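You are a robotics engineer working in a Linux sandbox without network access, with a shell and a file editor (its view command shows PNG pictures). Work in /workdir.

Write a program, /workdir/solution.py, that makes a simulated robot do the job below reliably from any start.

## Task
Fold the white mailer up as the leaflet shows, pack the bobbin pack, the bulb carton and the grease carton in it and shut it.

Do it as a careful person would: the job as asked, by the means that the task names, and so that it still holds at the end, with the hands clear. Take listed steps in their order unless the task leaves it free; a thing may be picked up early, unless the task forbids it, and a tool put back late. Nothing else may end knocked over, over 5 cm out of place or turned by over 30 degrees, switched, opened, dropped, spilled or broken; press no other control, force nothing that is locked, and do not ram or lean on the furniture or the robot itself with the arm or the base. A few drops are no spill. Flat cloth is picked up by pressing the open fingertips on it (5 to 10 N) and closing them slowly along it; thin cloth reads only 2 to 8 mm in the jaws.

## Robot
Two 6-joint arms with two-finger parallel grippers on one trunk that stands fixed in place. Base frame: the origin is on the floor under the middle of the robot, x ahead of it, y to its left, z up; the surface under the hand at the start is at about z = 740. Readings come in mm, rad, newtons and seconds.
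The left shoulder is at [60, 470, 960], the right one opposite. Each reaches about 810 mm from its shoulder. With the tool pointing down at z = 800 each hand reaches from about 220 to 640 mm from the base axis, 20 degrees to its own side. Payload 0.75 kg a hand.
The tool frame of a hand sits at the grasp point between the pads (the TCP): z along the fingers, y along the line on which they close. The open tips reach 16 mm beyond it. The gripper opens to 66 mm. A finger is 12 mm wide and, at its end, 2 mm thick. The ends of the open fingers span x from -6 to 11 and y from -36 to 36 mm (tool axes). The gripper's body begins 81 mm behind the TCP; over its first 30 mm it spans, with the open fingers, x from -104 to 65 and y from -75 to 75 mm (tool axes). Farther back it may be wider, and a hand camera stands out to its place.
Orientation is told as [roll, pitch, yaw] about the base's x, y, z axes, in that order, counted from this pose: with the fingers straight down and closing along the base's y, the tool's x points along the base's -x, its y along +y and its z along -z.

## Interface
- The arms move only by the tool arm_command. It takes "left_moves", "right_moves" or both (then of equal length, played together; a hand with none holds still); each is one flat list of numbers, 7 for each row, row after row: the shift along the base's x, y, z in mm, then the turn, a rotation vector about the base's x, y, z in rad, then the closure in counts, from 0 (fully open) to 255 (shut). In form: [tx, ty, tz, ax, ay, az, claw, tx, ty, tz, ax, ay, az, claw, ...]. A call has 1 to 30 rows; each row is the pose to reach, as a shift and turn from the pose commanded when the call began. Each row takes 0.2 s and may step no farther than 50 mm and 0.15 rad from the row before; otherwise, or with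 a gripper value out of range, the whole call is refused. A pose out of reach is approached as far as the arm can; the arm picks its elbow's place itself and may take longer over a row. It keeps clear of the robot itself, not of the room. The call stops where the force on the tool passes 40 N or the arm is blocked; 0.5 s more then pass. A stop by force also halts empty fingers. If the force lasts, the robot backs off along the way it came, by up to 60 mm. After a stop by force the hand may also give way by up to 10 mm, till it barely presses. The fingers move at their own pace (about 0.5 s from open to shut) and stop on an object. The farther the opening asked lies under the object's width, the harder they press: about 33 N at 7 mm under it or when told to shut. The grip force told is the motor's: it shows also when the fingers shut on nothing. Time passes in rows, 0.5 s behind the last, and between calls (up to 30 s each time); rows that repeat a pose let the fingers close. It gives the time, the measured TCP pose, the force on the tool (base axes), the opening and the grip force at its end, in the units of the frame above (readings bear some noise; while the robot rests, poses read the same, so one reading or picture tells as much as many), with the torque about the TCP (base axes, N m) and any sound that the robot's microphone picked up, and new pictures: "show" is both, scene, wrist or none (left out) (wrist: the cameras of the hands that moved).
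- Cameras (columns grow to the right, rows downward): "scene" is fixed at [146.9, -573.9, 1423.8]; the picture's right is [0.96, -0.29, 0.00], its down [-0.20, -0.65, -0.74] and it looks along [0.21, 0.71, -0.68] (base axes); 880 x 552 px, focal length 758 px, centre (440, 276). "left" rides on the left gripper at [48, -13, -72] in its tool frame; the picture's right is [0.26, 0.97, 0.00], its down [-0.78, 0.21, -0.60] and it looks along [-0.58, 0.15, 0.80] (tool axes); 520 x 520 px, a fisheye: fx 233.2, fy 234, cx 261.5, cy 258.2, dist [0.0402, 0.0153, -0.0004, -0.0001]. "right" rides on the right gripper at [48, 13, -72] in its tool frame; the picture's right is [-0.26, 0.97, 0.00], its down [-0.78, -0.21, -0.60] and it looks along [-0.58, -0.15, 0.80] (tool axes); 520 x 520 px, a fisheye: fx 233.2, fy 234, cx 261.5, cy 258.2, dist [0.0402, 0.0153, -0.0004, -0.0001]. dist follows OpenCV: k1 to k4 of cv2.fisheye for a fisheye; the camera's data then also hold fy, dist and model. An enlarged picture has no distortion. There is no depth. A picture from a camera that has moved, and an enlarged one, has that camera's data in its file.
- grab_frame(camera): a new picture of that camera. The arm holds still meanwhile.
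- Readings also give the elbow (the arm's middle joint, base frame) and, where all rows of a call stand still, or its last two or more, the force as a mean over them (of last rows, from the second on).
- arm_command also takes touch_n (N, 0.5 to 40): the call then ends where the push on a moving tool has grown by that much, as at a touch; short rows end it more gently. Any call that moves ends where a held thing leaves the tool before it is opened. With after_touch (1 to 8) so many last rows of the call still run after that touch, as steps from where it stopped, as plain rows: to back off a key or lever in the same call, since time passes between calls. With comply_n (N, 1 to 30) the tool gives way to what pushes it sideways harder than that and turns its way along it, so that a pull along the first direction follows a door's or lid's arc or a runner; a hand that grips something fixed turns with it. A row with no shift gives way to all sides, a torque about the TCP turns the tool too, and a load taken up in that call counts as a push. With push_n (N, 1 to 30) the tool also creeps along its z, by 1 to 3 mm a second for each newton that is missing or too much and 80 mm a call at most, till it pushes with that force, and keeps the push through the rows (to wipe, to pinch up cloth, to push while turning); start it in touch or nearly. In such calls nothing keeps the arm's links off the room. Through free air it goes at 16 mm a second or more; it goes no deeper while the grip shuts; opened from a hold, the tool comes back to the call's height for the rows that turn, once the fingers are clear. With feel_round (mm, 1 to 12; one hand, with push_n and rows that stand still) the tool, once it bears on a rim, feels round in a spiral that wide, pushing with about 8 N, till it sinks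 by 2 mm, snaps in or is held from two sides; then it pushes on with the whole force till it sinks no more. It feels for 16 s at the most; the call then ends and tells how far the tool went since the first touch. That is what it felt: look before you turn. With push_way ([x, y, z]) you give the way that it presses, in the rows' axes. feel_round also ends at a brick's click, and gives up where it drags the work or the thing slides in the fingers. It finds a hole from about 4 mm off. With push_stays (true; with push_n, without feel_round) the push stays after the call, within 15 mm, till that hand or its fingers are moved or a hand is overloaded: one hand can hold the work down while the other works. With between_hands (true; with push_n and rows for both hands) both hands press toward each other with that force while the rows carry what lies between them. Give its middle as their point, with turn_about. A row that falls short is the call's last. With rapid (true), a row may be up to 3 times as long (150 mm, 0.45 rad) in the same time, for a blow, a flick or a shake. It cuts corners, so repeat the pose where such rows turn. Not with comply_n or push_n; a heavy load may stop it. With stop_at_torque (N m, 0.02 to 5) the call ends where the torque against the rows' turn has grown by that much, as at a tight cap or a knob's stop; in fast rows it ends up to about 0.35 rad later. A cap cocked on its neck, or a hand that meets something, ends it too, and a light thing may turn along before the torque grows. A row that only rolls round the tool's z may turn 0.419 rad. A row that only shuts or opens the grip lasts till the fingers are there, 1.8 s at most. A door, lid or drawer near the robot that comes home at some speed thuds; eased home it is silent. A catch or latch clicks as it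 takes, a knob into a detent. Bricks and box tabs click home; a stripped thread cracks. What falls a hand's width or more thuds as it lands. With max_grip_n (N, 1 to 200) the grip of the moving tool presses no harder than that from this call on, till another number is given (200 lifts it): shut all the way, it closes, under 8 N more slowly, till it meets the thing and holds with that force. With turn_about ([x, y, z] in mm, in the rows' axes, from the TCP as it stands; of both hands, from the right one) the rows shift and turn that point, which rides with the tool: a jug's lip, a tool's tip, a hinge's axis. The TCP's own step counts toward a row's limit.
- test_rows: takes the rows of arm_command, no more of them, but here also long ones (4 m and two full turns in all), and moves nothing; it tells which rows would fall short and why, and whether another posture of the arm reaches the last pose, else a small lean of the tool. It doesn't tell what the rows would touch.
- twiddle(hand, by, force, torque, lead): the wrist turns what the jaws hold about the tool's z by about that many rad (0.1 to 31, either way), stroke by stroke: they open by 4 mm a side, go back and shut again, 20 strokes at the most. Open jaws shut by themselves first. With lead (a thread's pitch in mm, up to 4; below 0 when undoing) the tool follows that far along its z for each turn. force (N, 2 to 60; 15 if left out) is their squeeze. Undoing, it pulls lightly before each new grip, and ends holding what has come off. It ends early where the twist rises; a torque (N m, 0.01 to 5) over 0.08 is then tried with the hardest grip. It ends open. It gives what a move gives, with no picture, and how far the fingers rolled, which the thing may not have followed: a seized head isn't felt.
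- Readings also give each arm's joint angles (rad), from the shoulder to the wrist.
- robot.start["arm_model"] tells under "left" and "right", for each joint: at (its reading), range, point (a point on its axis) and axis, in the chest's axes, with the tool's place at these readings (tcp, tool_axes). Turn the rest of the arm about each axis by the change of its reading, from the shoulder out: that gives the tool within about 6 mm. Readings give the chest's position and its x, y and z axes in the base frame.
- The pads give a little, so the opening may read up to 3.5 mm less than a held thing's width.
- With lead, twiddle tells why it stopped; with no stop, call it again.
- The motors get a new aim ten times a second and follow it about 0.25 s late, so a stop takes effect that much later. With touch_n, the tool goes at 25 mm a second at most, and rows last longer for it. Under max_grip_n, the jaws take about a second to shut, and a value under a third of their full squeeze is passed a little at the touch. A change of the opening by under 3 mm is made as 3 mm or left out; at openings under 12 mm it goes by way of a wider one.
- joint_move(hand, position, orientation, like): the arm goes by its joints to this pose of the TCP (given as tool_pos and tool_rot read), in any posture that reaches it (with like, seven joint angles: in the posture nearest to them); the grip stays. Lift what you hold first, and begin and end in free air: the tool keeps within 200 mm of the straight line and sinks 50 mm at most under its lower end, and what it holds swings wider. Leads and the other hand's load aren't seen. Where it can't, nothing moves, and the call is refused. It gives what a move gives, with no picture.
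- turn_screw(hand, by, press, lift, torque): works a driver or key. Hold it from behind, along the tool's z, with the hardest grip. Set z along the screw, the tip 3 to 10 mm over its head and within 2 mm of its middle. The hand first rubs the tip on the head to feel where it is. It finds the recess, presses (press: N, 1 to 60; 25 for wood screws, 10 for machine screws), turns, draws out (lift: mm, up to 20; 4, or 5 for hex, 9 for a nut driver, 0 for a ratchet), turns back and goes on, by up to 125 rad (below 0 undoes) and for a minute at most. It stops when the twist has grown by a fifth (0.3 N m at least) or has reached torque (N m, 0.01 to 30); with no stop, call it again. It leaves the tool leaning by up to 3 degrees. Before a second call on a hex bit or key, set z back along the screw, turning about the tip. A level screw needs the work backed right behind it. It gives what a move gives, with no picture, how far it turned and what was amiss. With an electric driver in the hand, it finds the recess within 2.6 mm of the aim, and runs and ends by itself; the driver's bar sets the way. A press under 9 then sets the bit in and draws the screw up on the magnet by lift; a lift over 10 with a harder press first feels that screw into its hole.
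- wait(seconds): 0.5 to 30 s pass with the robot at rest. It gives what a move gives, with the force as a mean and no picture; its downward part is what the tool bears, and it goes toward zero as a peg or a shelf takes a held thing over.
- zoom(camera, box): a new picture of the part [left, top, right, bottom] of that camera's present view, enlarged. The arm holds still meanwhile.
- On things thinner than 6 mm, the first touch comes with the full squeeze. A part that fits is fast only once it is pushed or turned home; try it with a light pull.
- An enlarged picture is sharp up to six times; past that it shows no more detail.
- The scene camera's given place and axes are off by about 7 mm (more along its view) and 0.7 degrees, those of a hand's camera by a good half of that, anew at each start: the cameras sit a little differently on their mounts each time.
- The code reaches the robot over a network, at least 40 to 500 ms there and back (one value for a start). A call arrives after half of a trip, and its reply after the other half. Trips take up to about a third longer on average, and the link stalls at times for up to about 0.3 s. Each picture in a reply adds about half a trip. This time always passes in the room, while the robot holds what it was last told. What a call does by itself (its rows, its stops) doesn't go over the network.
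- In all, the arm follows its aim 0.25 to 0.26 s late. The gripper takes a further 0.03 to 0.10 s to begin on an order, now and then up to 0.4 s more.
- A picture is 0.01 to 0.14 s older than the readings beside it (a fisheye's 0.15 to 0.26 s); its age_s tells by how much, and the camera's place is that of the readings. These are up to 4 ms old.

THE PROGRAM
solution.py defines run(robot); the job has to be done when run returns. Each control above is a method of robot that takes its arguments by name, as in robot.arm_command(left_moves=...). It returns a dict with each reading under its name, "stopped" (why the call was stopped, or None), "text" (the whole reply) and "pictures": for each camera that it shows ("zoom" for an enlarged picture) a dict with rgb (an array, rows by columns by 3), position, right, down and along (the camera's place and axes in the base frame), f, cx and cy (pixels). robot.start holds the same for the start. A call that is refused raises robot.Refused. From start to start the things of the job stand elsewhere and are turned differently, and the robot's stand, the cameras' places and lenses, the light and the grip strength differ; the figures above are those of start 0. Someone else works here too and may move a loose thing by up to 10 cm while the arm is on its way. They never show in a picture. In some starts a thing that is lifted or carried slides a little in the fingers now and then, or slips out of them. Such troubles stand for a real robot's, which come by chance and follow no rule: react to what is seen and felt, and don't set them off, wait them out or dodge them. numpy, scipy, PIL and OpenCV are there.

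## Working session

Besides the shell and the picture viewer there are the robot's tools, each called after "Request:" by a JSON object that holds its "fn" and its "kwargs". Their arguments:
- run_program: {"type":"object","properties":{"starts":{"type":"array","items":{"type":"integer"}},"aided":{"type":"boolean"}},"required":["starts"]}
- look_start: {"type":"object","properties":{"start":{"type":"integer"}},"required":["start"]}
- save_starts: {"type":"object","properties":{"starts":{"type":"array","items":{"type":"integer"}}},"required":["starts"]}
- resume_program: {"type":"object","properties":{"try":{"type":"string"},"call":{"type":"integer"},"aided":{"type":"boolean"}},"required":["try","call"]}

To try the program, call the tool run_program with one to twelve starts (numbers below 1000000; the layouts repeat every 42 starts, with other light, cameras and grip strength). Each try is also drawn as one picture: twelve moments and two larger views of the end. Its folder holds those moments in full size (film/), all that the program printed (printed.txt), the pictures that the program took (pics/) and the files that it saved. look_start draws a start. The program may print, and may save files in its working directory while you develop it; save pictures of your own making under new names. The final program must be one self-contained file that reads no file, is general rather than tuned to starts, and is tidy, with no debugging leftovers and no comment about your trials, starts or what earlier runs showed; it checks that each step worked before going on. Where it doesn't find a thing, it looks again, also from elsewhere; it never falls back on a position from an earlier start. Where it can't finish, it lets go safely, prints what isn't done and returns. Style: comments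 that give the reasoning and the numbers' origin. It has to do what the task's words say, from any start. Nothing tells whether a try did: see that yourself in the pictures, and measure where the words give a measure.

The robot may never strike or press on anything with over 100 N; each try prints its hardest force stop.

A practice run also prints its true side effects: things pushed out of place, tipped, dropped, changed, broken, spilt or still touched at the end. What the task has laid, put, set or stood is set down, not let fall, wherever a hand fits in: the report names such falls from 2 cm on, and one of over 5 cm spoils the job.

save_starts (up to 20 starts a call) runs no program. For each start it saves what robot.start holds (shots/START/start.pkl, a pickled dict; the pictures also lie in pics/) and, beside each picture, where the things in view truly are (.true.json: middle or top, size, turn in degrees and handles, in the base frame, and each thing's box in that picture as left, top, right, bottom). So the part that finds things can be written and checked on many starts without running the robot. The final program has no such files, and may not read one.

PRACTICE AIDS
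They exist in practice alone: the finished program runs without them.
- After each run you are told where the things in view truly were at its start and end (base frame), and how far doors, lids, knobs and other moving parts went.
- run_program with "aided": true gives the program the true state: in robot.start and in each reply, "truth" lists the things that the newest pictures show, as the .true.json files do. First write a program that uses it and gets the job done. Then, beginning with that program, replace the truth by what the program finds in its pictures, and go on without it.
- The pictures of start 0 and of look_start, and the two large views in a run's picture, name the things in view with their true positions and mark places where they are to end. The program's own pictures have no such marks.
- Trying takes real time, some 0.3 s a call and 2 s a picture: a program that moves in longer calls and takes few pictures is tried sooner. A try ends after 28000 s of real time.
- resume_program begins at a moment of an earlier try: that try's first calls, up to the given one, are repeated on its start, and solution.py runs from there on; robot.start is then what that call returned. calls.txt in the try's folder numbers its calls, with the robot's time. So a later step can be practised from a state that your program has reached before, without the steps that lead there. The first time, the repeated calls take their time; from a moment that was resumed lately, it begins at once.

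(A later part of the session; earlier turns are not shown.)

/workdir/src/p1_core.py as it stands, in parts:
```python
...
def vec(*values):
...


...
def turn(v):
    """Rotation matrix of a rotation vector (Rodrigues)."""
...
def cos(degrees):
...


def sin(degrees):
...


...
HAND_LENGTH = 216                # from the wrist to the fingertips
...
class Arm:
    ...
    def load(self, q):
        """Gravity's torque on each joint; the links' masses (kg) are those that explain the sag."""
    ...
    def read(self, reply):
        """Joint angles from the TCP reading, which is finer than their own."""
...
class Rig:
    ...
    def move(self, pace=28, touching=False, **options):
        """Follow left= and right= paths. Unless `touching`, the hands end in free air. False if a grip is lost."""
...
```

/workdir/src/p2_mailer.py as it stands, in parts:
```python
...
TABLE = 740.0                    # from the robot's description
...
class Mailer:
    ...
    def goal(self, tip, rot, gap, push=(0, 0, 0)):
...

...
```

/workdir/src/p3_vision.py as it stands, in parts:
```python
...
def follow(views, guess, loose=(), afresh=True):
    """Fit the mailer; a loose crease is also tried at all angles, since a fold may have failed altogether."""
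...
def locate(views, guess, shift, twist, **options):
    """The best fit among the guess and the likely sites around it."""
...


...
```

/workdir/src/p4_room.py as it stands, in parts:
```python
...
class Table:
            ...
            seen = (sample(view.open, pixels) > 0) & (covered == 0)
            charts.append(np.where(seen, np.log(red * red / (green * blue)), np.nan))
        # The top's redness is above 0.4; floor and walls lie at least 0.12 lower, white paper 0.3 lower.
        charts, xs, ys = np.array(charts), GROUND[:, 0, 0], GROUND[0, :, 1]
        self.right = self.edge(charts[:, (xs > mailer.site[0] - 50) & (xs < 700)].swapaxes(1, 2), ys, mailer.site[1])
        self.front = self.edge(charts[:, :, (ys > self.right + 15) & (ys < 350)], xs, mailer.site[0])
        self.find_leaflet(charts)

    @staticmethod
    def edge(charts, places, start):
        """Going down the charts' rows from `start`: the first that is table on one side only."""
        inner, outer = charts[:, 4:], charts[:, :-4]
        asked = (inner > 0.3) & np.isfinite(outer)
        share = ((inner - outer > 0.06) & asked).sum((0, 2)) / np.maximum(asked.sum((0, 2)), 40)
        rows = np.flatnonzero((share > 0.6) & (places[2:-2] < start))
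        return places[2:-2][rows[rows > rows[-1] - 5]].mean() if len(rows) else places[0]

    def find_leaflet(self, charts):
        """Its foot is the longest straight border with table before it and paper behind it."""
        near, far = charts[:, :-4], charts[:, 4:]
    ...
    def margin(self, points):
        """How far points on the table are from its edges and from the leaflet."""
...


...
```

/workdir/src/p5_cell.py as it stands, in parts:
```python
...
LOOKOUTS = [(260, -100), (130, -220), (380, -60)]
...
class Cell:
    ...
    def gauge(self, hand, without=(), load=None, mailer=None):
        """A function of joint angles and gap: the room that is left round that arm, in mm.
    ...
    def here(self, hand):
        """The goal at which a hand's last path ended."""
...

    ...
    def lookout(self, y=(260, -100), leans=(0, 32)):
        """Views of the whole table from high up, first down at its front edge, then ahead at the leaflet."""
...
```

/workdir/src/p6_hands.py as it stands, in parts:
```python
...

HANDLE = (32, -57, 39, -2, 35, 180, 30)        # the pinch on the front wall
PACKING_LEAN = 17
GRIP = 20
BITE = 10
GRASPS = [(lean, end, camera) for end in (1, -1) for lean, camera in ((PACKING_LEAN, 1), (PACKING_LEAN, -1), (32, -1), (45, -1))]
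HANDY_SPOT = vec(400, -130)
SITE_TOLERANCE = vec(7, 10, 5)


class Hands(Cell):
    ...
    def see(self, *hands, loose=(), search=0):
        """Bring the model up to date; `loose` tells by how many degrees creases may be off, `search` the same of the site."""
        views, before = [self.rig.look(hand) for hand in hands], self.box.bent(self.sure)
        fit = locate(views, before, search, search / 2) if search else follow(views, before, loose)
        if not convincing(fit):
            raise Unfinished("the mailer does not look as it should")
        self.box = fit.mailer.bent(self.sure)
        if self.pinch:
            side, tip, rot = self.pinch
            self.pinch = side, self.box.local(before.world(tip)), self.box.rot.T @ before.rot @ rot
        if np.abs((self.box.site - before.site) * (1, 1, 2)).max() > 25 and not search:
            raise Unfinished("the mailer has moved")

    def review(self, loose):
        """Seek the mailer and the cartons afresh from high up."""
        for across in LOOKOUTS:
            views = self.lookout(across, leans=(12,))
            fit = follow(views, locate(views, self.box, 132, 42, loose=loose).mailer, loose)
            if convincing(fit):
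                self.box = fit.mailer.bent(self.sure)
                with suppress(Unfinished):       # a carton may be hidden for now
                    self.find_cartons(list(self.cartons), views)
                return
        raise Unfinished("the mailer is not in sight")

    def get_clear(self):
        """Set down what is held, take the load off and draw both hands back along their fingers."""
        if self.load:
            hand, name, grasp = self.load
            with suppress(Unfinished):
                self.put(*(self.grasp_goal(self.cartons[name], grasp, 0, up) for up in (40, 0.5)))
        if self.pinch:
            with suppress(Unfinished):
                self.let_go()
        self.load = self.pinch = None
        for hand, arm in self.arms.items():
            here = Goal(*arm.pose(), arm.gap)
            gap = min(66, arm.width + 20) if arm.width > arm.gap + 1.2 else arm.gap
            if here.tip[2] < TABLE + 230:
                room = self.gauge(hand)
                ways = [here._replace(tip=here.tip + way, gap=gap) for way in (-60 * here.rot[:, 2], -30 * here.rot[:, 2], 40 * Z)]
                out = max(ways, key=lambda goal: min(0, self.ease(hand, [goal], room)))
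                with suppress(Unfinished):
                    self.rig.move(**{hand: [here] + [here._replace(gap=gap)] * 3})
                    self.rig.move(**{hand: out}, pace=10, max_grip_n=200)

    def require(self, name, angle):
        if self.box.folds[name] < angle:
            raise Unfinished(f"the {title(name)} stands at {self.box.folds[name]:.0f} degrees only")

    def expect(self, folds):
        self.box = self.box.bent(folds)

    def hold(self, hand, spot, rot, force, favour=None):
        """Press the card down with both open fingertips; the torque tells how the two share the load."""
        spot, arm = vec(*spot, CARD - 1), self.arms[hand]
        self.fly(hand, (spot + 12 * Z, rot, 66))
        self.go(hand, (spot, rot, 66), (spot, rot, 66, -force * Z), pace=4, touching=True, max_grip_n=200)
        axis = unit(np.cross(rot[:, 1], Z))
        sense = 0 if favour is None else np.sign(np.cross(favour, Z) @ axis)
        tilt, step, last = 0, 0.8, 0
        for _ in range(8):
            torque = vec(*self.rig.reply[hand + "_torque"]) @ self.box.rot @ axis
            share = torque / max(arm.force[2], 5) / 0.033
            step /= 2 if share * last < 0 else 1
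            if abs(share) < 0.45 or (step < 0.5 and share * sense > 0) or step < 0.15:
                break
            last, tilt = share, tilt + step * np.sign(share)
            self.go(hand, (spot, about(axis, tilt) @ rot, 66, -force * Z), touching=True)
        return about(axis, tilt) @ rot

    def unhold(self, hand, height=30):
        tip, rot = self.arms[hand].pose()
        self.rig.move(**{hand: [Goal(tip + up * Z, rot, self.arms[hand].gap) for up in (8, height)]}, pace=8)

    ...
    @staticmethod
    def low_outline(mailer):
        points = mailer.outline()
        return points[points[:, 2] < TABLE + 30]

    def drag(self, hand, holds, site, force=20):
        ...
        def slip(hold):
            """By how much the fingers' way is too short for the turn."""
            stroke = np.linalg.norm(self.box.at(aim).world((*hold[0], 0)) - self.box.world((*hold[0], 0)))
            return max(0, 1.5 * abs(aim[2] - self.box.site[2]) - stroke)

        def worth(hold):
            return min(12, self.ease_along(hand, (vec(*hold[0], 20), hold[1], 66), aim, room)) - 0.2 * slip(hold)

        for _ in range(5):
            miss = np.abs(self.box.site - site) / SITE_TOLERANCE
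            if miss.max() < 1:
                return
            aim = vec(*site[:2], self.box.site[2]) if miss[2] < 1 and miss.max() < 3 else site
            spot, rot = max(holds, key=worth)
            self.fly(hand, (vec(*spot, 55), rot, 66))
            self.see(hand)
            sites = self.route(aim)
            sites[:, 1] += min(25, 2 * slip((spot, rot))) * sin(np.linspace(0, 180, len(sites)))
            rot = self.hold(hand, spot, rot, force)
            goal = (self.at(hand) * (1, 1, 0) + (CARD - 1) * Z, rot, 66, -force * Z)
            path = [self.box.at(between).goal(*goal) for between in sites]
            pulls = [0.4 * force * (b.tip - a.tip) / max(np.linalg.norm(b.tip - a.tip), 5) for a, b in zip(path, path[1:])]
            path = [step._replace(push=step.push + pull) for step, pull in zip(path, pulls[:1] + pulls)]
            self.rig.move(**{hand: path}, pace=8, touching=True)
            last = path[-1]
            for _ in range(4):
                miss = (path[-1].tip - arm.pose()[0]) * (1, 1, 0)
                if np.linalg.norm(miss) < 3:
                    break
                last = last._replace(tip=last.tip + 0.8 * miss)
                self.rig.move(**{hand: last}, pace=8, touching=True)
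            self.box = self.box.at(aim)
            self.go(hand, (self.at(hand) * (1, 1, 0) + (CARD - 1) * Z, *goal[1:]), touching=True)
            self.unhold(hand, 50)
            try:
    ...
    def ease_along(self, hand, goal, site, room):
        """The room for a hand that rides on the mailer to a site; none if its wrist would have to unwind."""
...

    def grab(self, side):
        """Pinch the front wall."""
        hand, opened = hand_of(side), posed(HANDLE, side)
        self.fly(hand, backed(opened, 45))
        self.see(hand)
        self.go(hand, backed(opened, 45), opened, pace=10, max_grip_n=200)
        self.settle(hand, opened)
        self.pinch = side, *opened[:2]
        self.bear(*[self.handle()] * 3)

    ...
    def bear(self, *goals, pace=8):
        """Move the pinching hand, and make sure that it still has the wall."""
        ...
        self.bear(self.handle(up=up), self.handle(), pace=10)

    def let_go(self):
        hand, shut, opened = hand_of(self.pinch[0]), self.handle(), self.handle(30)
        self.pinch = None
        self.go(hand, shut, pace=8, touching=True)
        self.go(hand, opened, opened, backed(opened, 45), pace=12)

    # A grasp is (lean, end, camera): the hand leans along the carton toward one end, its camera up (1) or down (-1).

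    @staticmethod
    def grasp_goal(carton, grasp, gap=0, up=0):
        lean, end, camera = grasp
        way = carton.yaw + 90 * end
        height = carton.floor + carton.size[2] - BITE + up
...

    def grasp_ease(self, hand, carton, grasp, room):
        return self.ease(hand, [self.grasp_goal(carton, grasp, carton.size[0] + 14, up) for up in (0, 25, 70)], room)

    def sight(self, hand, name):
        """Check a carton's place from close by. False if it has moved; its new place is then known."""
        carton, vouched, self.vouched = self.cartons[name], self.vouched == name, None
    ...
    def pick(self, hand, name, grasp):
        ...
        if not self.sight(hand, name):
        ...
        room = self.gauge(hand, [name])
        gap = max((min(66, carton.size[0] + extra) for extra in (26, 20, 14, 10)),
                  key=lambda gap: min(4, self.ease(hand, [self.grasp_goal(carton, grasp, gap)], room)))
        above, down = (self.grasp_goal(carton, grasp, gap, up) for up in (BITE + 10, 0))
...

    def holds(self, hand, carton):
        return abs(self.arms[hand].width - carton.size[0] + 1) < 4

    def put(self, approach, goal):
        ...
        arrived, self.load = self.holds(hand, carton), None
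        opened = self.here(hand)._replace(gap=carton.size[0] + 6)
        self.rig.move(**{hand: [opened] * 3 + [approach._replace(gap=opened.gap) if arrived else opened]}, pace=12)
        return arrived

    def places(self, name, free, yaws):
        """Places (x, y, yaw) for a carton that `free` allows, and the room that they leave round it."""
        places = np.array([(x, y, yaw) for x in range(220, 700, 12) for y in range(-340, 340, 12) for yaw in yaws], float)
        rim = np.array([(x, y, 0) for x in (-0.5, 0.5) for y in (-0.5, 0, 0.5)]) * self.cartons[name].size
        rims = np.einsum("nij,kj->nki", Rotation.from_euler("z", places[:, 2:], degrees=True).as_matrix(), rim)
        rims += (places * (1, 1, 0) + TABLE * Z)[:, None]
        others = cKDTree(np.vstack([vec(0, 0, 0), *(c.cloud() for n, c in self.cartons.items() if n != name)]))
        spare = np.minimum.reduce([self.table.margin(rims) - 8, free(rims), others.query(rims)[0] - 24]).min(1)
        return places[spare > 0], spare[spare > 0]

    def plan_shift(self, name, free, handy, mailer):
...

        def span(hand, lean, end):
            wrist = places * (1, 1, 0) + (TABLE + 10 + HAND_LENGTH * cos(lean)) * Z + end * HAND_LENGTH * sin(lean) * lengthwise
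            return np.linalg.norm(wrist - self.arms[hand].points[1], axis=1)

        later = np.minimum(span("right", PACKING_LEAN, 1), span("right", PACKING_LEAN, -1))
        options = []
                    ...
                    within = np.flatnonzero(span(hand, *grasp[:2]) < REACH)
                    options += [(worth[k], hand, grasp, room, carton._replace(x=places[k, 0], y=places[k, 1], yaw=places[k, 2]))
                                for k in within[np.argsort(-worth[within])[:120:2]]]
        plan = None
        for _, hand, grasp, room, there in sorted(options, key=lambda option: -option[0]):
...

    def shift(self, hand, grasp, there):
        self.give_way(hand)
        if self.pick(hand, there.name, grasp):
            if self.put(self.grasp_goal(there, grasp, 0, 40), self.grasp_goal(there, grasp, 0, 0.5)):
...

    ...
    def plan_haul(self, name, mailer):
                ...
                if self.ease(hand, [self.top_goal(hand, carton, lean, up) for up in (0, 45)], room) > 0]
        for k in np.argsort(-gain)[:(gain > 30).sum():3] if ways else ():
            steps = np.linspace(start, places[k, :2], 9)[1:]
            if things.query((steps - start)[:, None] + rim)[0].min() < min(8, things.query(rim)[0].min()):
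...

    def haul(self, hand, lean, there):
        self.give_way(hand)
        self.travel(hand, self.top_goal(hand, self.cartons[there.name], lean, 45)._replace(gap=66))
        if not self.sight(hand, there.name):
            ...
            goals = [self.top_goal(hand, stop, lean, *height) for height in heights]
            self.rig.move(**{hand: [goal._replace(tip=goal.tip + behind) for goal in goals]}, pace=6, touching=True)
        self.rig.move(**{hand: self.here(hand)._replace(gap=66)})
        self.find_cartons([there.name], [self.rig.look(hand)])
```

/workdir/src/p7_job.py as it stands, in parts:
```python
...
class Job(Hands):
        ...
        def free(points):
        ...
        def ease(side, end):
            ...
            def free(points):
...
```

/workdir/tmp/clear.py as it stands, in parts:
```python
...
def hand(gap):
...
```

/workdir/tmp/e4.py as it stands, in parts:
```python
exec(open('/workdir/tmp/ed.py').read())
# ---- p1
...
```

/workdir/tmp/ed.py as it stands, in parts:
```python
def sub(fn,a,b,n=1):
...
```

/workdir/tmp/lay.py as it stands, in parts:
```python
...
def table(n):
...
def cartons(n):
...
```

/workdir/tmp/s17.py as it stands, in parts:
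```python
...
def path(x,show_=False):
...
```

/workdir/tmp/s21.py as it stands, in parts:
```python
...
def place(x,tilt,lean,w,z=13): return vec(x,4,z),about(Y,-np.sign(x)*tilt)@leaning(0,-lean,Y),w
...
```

```bash
cd /workdir && cp src/p6_hands.py tmp/p6_before.py && cp src/p7_job.py tmp/p7_before.py && cat > tmp/e5.py <<'EOF'
exec(open('/workdir/tmp/ed.py').read())
S=lambda a,b: sub(p6,a,b)
S('''HANDLE = (32, -57, 39, -2, 35, 180, 30)        # the pinch on the front wall
PACKING_LEAN = 17
GRIP = 20
BITE = 10
GRASPS = [(lean, end, camera) for end in (1, -1) for lean, camera in ((PACKING_LEAN, 1), (PACKING_LEAN, -1), (32, -1), (45, -1))]
HANDY_SPOT = vec(400, -130)
SITE_TOLERANCE = vec(7, 10, 5)
''','''# The pinch on the upright front wall: off its middle and leaning out, which leaves the far side to the other hand.
HANDLE = (32, -57, 39, -2, 35, 180, 30)
PACKING_LEAN = 17                # along a carton and away from the open lid, which the hand's body then misses
GRIP = 20                        # on a carton: many times what its weight needs, and well under the full squeeze
BITE = 10                        # how far the fingertips reach down a carton; the lowest is 17 mm high
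# A grasp is (lean, end, camera): the hand leans along the carton toward one end, its camera up (1) or down (-1).
# The strong leans reach cartons that lie far off or close before the leaflet.
GRASPS = [(lean, end, camera) for end in (1, -1)
          for lean, camera in ((PACKING_LEAN, 1), (PACKING_LEAN, -1), (32, -1), (45, -1))]
HANDY_SPOT = vec(400, -130)      # the middle of the ground that the right hand reaches with any grasp
SITE_TOLERANCE = vec(7, 10, 5)   # x, y, yaw: within this of a site the strokes keep inside the arms' reach
''')
S('''        """Bring the model up to date; `loose` tells by how many degrees creases may be off, `search` the same of the site."""
''','''        """Bring the model up to date. `loose`: degrees by which creases may be off; `search`: mm for the site."""
''')
S('''        if self.pinch:
            side, tip, rot = self.pinch
            self.pinch = side, self.box.local''','''        if self.pinch:           # the hand is where it was, whatever the model now says
            side, tip, rot = self.pinch
            self.pinch = side, self.box.local''')
S('''        for across in LOOKOUTS:
            views = self.lookout(across, leans=(12,))
            fit = follow(views, locate(views, self.box, 132, 42, loose=loose).mailer, loose)
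''','''        for y in LOOKOUTS:
            views = self.lookout(y, leans=(12,))
            # Someone may have moved it by 100 mm, on top of what the failed step did.
            fit = follow(views, locate(views, self.box, 132, 42, loose=loose).mailer, loose)
''')
S('''            if here.tip[2] < TABLE + 230:
                room = self.gauge(hand)
                ways = [here._replace(tip=here.tip + way, gap=gap) for way in (-60 * here.rot[:, 2], -30 * here.rot[:, 2], 40 * Z)]
''','''            if here.tip[2] < TABLE + 230:        # the upright flap ends 205 mm up
                room, back = self.gauge(hand), -here.rot[:, 2]
                ways = [here._replace(tip=here.tip + way, gap=gap) for way in (60 * back, 30 * back, 40 * Z)]
''')
S('''    def require(self, name, angle):
''','''    def require(self, name, angle):
        """The last look must have shown a crease folded at least so far."""
''')
S('''    def expect(self, folds):
''','''    def expect(self, folds):
        """Note how creases should stand after a stroke; the next look starts from there."""
''')
S('''        """Press the card down with both open fingertips; the torque tells how the two share the load."""
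''','''        """Press the card down with both open fingertips, and return the tool axes at which both bear.

        A degree of tilt lifts one finger by a millimetre, so the hand is rocked till the torque shows the load
        shared. Where that is a close call, the finger on the side of `favour` gets more of it.
        """
''')
S('''            share = torque / max(arm.force[2], 5) / 0.033
''','''            share = torque / max(arm.force[2], 5) / 0.033        # 1 if all rests on one finger, 33 mm off the middle
''')
S('''    def unhold(self, hand, height=30):
''','''    def unhold(self, hand, height=30):
        """Lift a pressing hand straight up, so that it does not wipe the blank along."""
''')
S('''    def low_outline(mailer):
''','''    def low_outline(mailer):
        """The mailer's edges that are low enough to push a carton or the leaflet's stand."""
''')
S('''            """By how much the fingers' way is too short for the turn."""
''','''            """By how much the fingers' way is too short: a degree of turn takes about 1.5 mm of sliding."""
''')
S('''            return min(12, self.ease_along(hand, (vec(*hold[0], 20), hold[1], 66), aim, room)) - 0.2 * slip(hold)
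''','''            ease = self.ease_along(hand, (vec(*hold[0], 20), hold[1], 66), aim, room)
            return min(12, ease) - 0.2 * slip(hold)
''')
S('''            sites[:, 1] += min(25, 2 * slip((spot, rot))) * sin(np.linspace(0, 180, len(sites)))
''','''            sites[:, 1] += min(25, 2 * slip((spot, rot))) * sin(np.linspace(0, 180, len(sites)))      # a longer way
''')
S('''            pulls = [0.4 * force * (b.tip - a.tip) / max(np.linalg.norm(b.tip - a.tip), 5) for a, b in zip(path, path[1:])]
''','''            ways = np.diff([step.tip for step in path], axis=0)
            pulls = [0.4 * force * way / max(np.linalg.norm(way), 5) for way in ways]        # the table's friction
''')
S('''            last = path[-1]
            for _ in range(4):
''','''            last = path[-1]
            for _ in range(4):           # the soft arm may still have stopped short
''')
S('''        """Pinch the front wall."""
''','''        """Pinch the front wall, by which the half-made box is held, tipped and carried."""
''')
S('''    def let_go(self):
''','''    def let_go(self):
        """Take the load off before the fingers open; the arm's spring would fling the box."""
''')
S('''    # A grasp is (lean, end, camera): the hand leans along the carton toward one end, its camera up (1) or down (-1).

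    @staticmethod
    def grasp_goal(carton, grasp, gap=0, up=0):
''','''    @staticmethod
    def grasp_goal(carton, grasp, gap=0, up=0):
        """The fingers across a carton's width, or so far above that."""
''')
S('''    def grasp_ease(self, hand, carton, grasp, room):
        return self.ease(hand, [self.grasp_goal(carton, grasp, carton.size[0] + 14, up) for up in (0, 25, 70)], room)
''','''    def grasp_ease(self, hand, carton, grasp, room):
        """The room for a grasp and the way down to it."""
        goals = [self.grasp_goal(carton, grasp, carton.size[0] + 14, up) for up in (0, 25, 70)]
        return self.ease(hand, goals, room)
''')
S('''        gap = max((min(66, carton.size[0] + extra) for extra in (26, 20, 14, 10)),
''','''        gap = max((min(66, carton.size[0] + extra) for extra in (26, 20, 14, 10)),       # the widest that has room
''')
S('''    def holds(self, hand, carton):
''','''    def holds(self, hand, carton):
        """The jaws read the carton's width, less the pads' give."""
''')
S('''        opened = self.here(hand)._replace(gap=carton.size[0] + 6)
        self.rig.move(**{hand: [opened] * 3 + [approach._replace(gap=opened.gap) if arrived else opened]}, pace=12)
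''','''        opened = self.here(hand)._replace(gap=carton.size[0] + 6)        # no wider than the box has room for
        away = approach._replace(gap=opened.gap) if arrived else opened
        self.rig.move(**{hand: [opened] * 3 + [away]}, pace=12)
''')
S('''        places = np.array([(x, y, yaw) for x in range(220, 700, 12) for y in range(-340, 340, 12) for yaw in yaws], float)
''','''        places = np.array([(x, y, yaw) for x in range(220, 700, 12) for y in range(-340, 340, 12) for yaw in yaws],
                          float)
''')
S('''        spare = np.minimum.reduce([self.table.margin(rims) - 8, free(rims), others.query(rims)[0] - 24]).min(1)
''','''        # Well on the table, and an open finger's room from the other cartons.
        spare = np.minimum.reduce([self.table.margin(rims) - 8, free(rims), others.query(rims)[0] - 24]).min(1)
''')
S('''            wrist = places * (1, 1, 0) + (TABLE + 10 + HAND_LENGTH * cos(lean)) * Z + end * HAND_LENGTH * sin(lean) * lengthwise
            return np.linalg.norm(wrist - self.arms[hand].points[1], axis=1)

        later =''','''            """How far the arm must stretch for a grasp at each place."""
            wrist = places * (1, 1, 0) + (TABLE + 10) * Z + HAND_LENGTH * (cos(lean) * Z + end * sin(lean) * lengthwise)
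            return np.linalg.norm(wrist - self.arms[hand].points[1], axis=1)

        # Best are roomy places, from which the right hand can pack later without stretching, and upright grasps.
        later =''')
S('''                    options += [(worth[k], hand, grasp, room, carton._replace(x=places[k, 0], y=places[k, 1], yaw=places[k, 2]))
                                for k in within[np.argsort(-worth[within])[:120:2]]]
''','''                    for k in within[np.argsort(-worth[within])[:120:2]]:
                        x, y, yaw = places[k]
                        options.append((worth[k], hand, grasp, room, carton._replace(x=x, y=y, yaw=yaw)))
''')
S('''    def shift(self, hand, grasp, there):
''','''    def shift(self, hand, grasp, there):
        """Lift a carton to another place on the table. The caller sees from the cartons' places if it got there."""
''')
S('''        for k in np.argsort(-gain)[:(gain > 30).sum():3] if ways else ():
''','''        for k in np.argsort(-gain)[:(gain > 30).sum():3] if ways else ():        # the longest free slide first
''')
S('''    def haul(self, hand, lean, there):
''','''    def haul(self, hand, lean, there):
        """Slide a carton under the shut fingertips, which press with 12 N."""
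''')
S('''            self.rig.move(**{hand: [goal._replace(tip=goal.tip + behind) for goal in goals]}, pace=6, touching=True)
''','''            self.rig.move(**{hand: [goal._replace(tip=goal.tip + behind) for goal in goals]}, pace=6, touching=True)
''')
EOF
python3 tmp/e5.py && awk 'length>120{print FILENAME": "FNR": "length}' src/p[1-6]*.py; sed -n 1,200p src/p4_room.py | head -60
```

```text
# ---------------------------------------------------------------- the table and the cartons

# Points 4 mm apart on the table's plane, over all that the arms reach.
GROUND = np.stack(np.meshgrid(np.arange(120, 900, 4), np.arange(-480, 620, 4), TABLE, indexing="ij"), -1)[:, :, 0]
# Measured in the cameras' pictures:
SLAB = (181, 838)                # the robot's own plate reaches this far forward and this high
BOARD = (35, 330)                # the leaflet leans back by so many degrees and is so tall


class Table:
    """The table's front and right edges and the foot of the leaflet, from views of the whole top."""

    def __init__(self, views, mailer):
        covered = cv2.dilate((panel_at(mailer.local(GROUND)[..., :2]) >= 0).astype(np.uint8), np.ones((7, 7)))
        charts = []
        for view in views:
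            pixels = view.project(GROUND)
            red, green, blue = np.moveaxis(sample(view.rgb, pixels) + 0.01, 2, 0)
            seen = (sample(view.open, pixels) > 0) & (covered == 0)
            charts.append(np.where(seen, np.log(red * red / (green * blue)), np.nan))
        # The top's redness is above 0.4; floor and walls lie at least 0.12 lower, white paper 0.3 lower.
        charts, xs, ys = np.array(charts), GROUND[:, 0, 0], GROUND[0, :, 1]
        self.right = self.edge(charts[:, (xs > mailer.site[0] - 50) & (xs < 700)].swapaxes(1, 2), ys, mailer.site[1])
        self.front = self.edge(charts[:, :, (ys > self.right + 15) & (ys < 350)], xs, mailer.site[0])
        self.find_leaflet(charts)

    @staticmethod
    def edge(charts, places, start):
        """Going down the charts' rows from `start`: the first that is table on one side only."""
        inner, outer = charts[:, 4:], charts[:, :-4]
        asked = (inner > 0.3) & np.isfinite(outer)
        share = ((inner - outer > 0.06) & asked).sum((0, 2)) / np.maximum(asked.sum((0, 2)), 40)
        rows = np.flatnonzero((share > 0.6) & (places[2:-2] < start))
        return places[2:-2][rows[rows > rows[-1] - 5]].mean() if len(rows) else places[0]

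    def find_leaflet(self, charts):
        """Its foot is the longest straight border with table before it and paper behind it."""
        near, far = charts[:, :-4], charts[:, 4:]
        border = GROUND[2:-2][((near > 0.3) & (near < 1) & (far < 0.4 * near) & (far > -0.15)).any(0)]
        border = border[border[:, 1] > self.right]
        votes = []
        for yaw in range(-45, 46):
            counts = np.histogram(border @ about(Z, yaw)[:, 0], np.arange(0, 1200, 4))[0]
            counts = np.convolve(counts, np.ones(3), "same")
            votes.append((counts.max(), yaw, 4 * counts.argmax() + 2))
        count, yaw, far = max(votes)
        self.board = np.zeros((0, 3))
        self.foot = None
        if count > 100:                  # three cells deep and over 130 mm long
            back, along, _ = about(Z, yaw).T
            ends = np.percentile(border[np.abs(border @ back - far) < 6] @ along, (1, 99)) + (-8, 8)
            self.foot = back, along, far, ends
            self.board = np.array([back * (far + up * sin(BOARD[0])) + along * s + Z * (TABLE + up * cos(BOARD[0]))
                                   for s in np.arange(*ends, 10) for up in range(0, BOARD[1], 10)])

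    def before_leaflet(self, points):
        """How far points on the table are from the leaflet and the stand behind it."""
        if self.foot is None:
```

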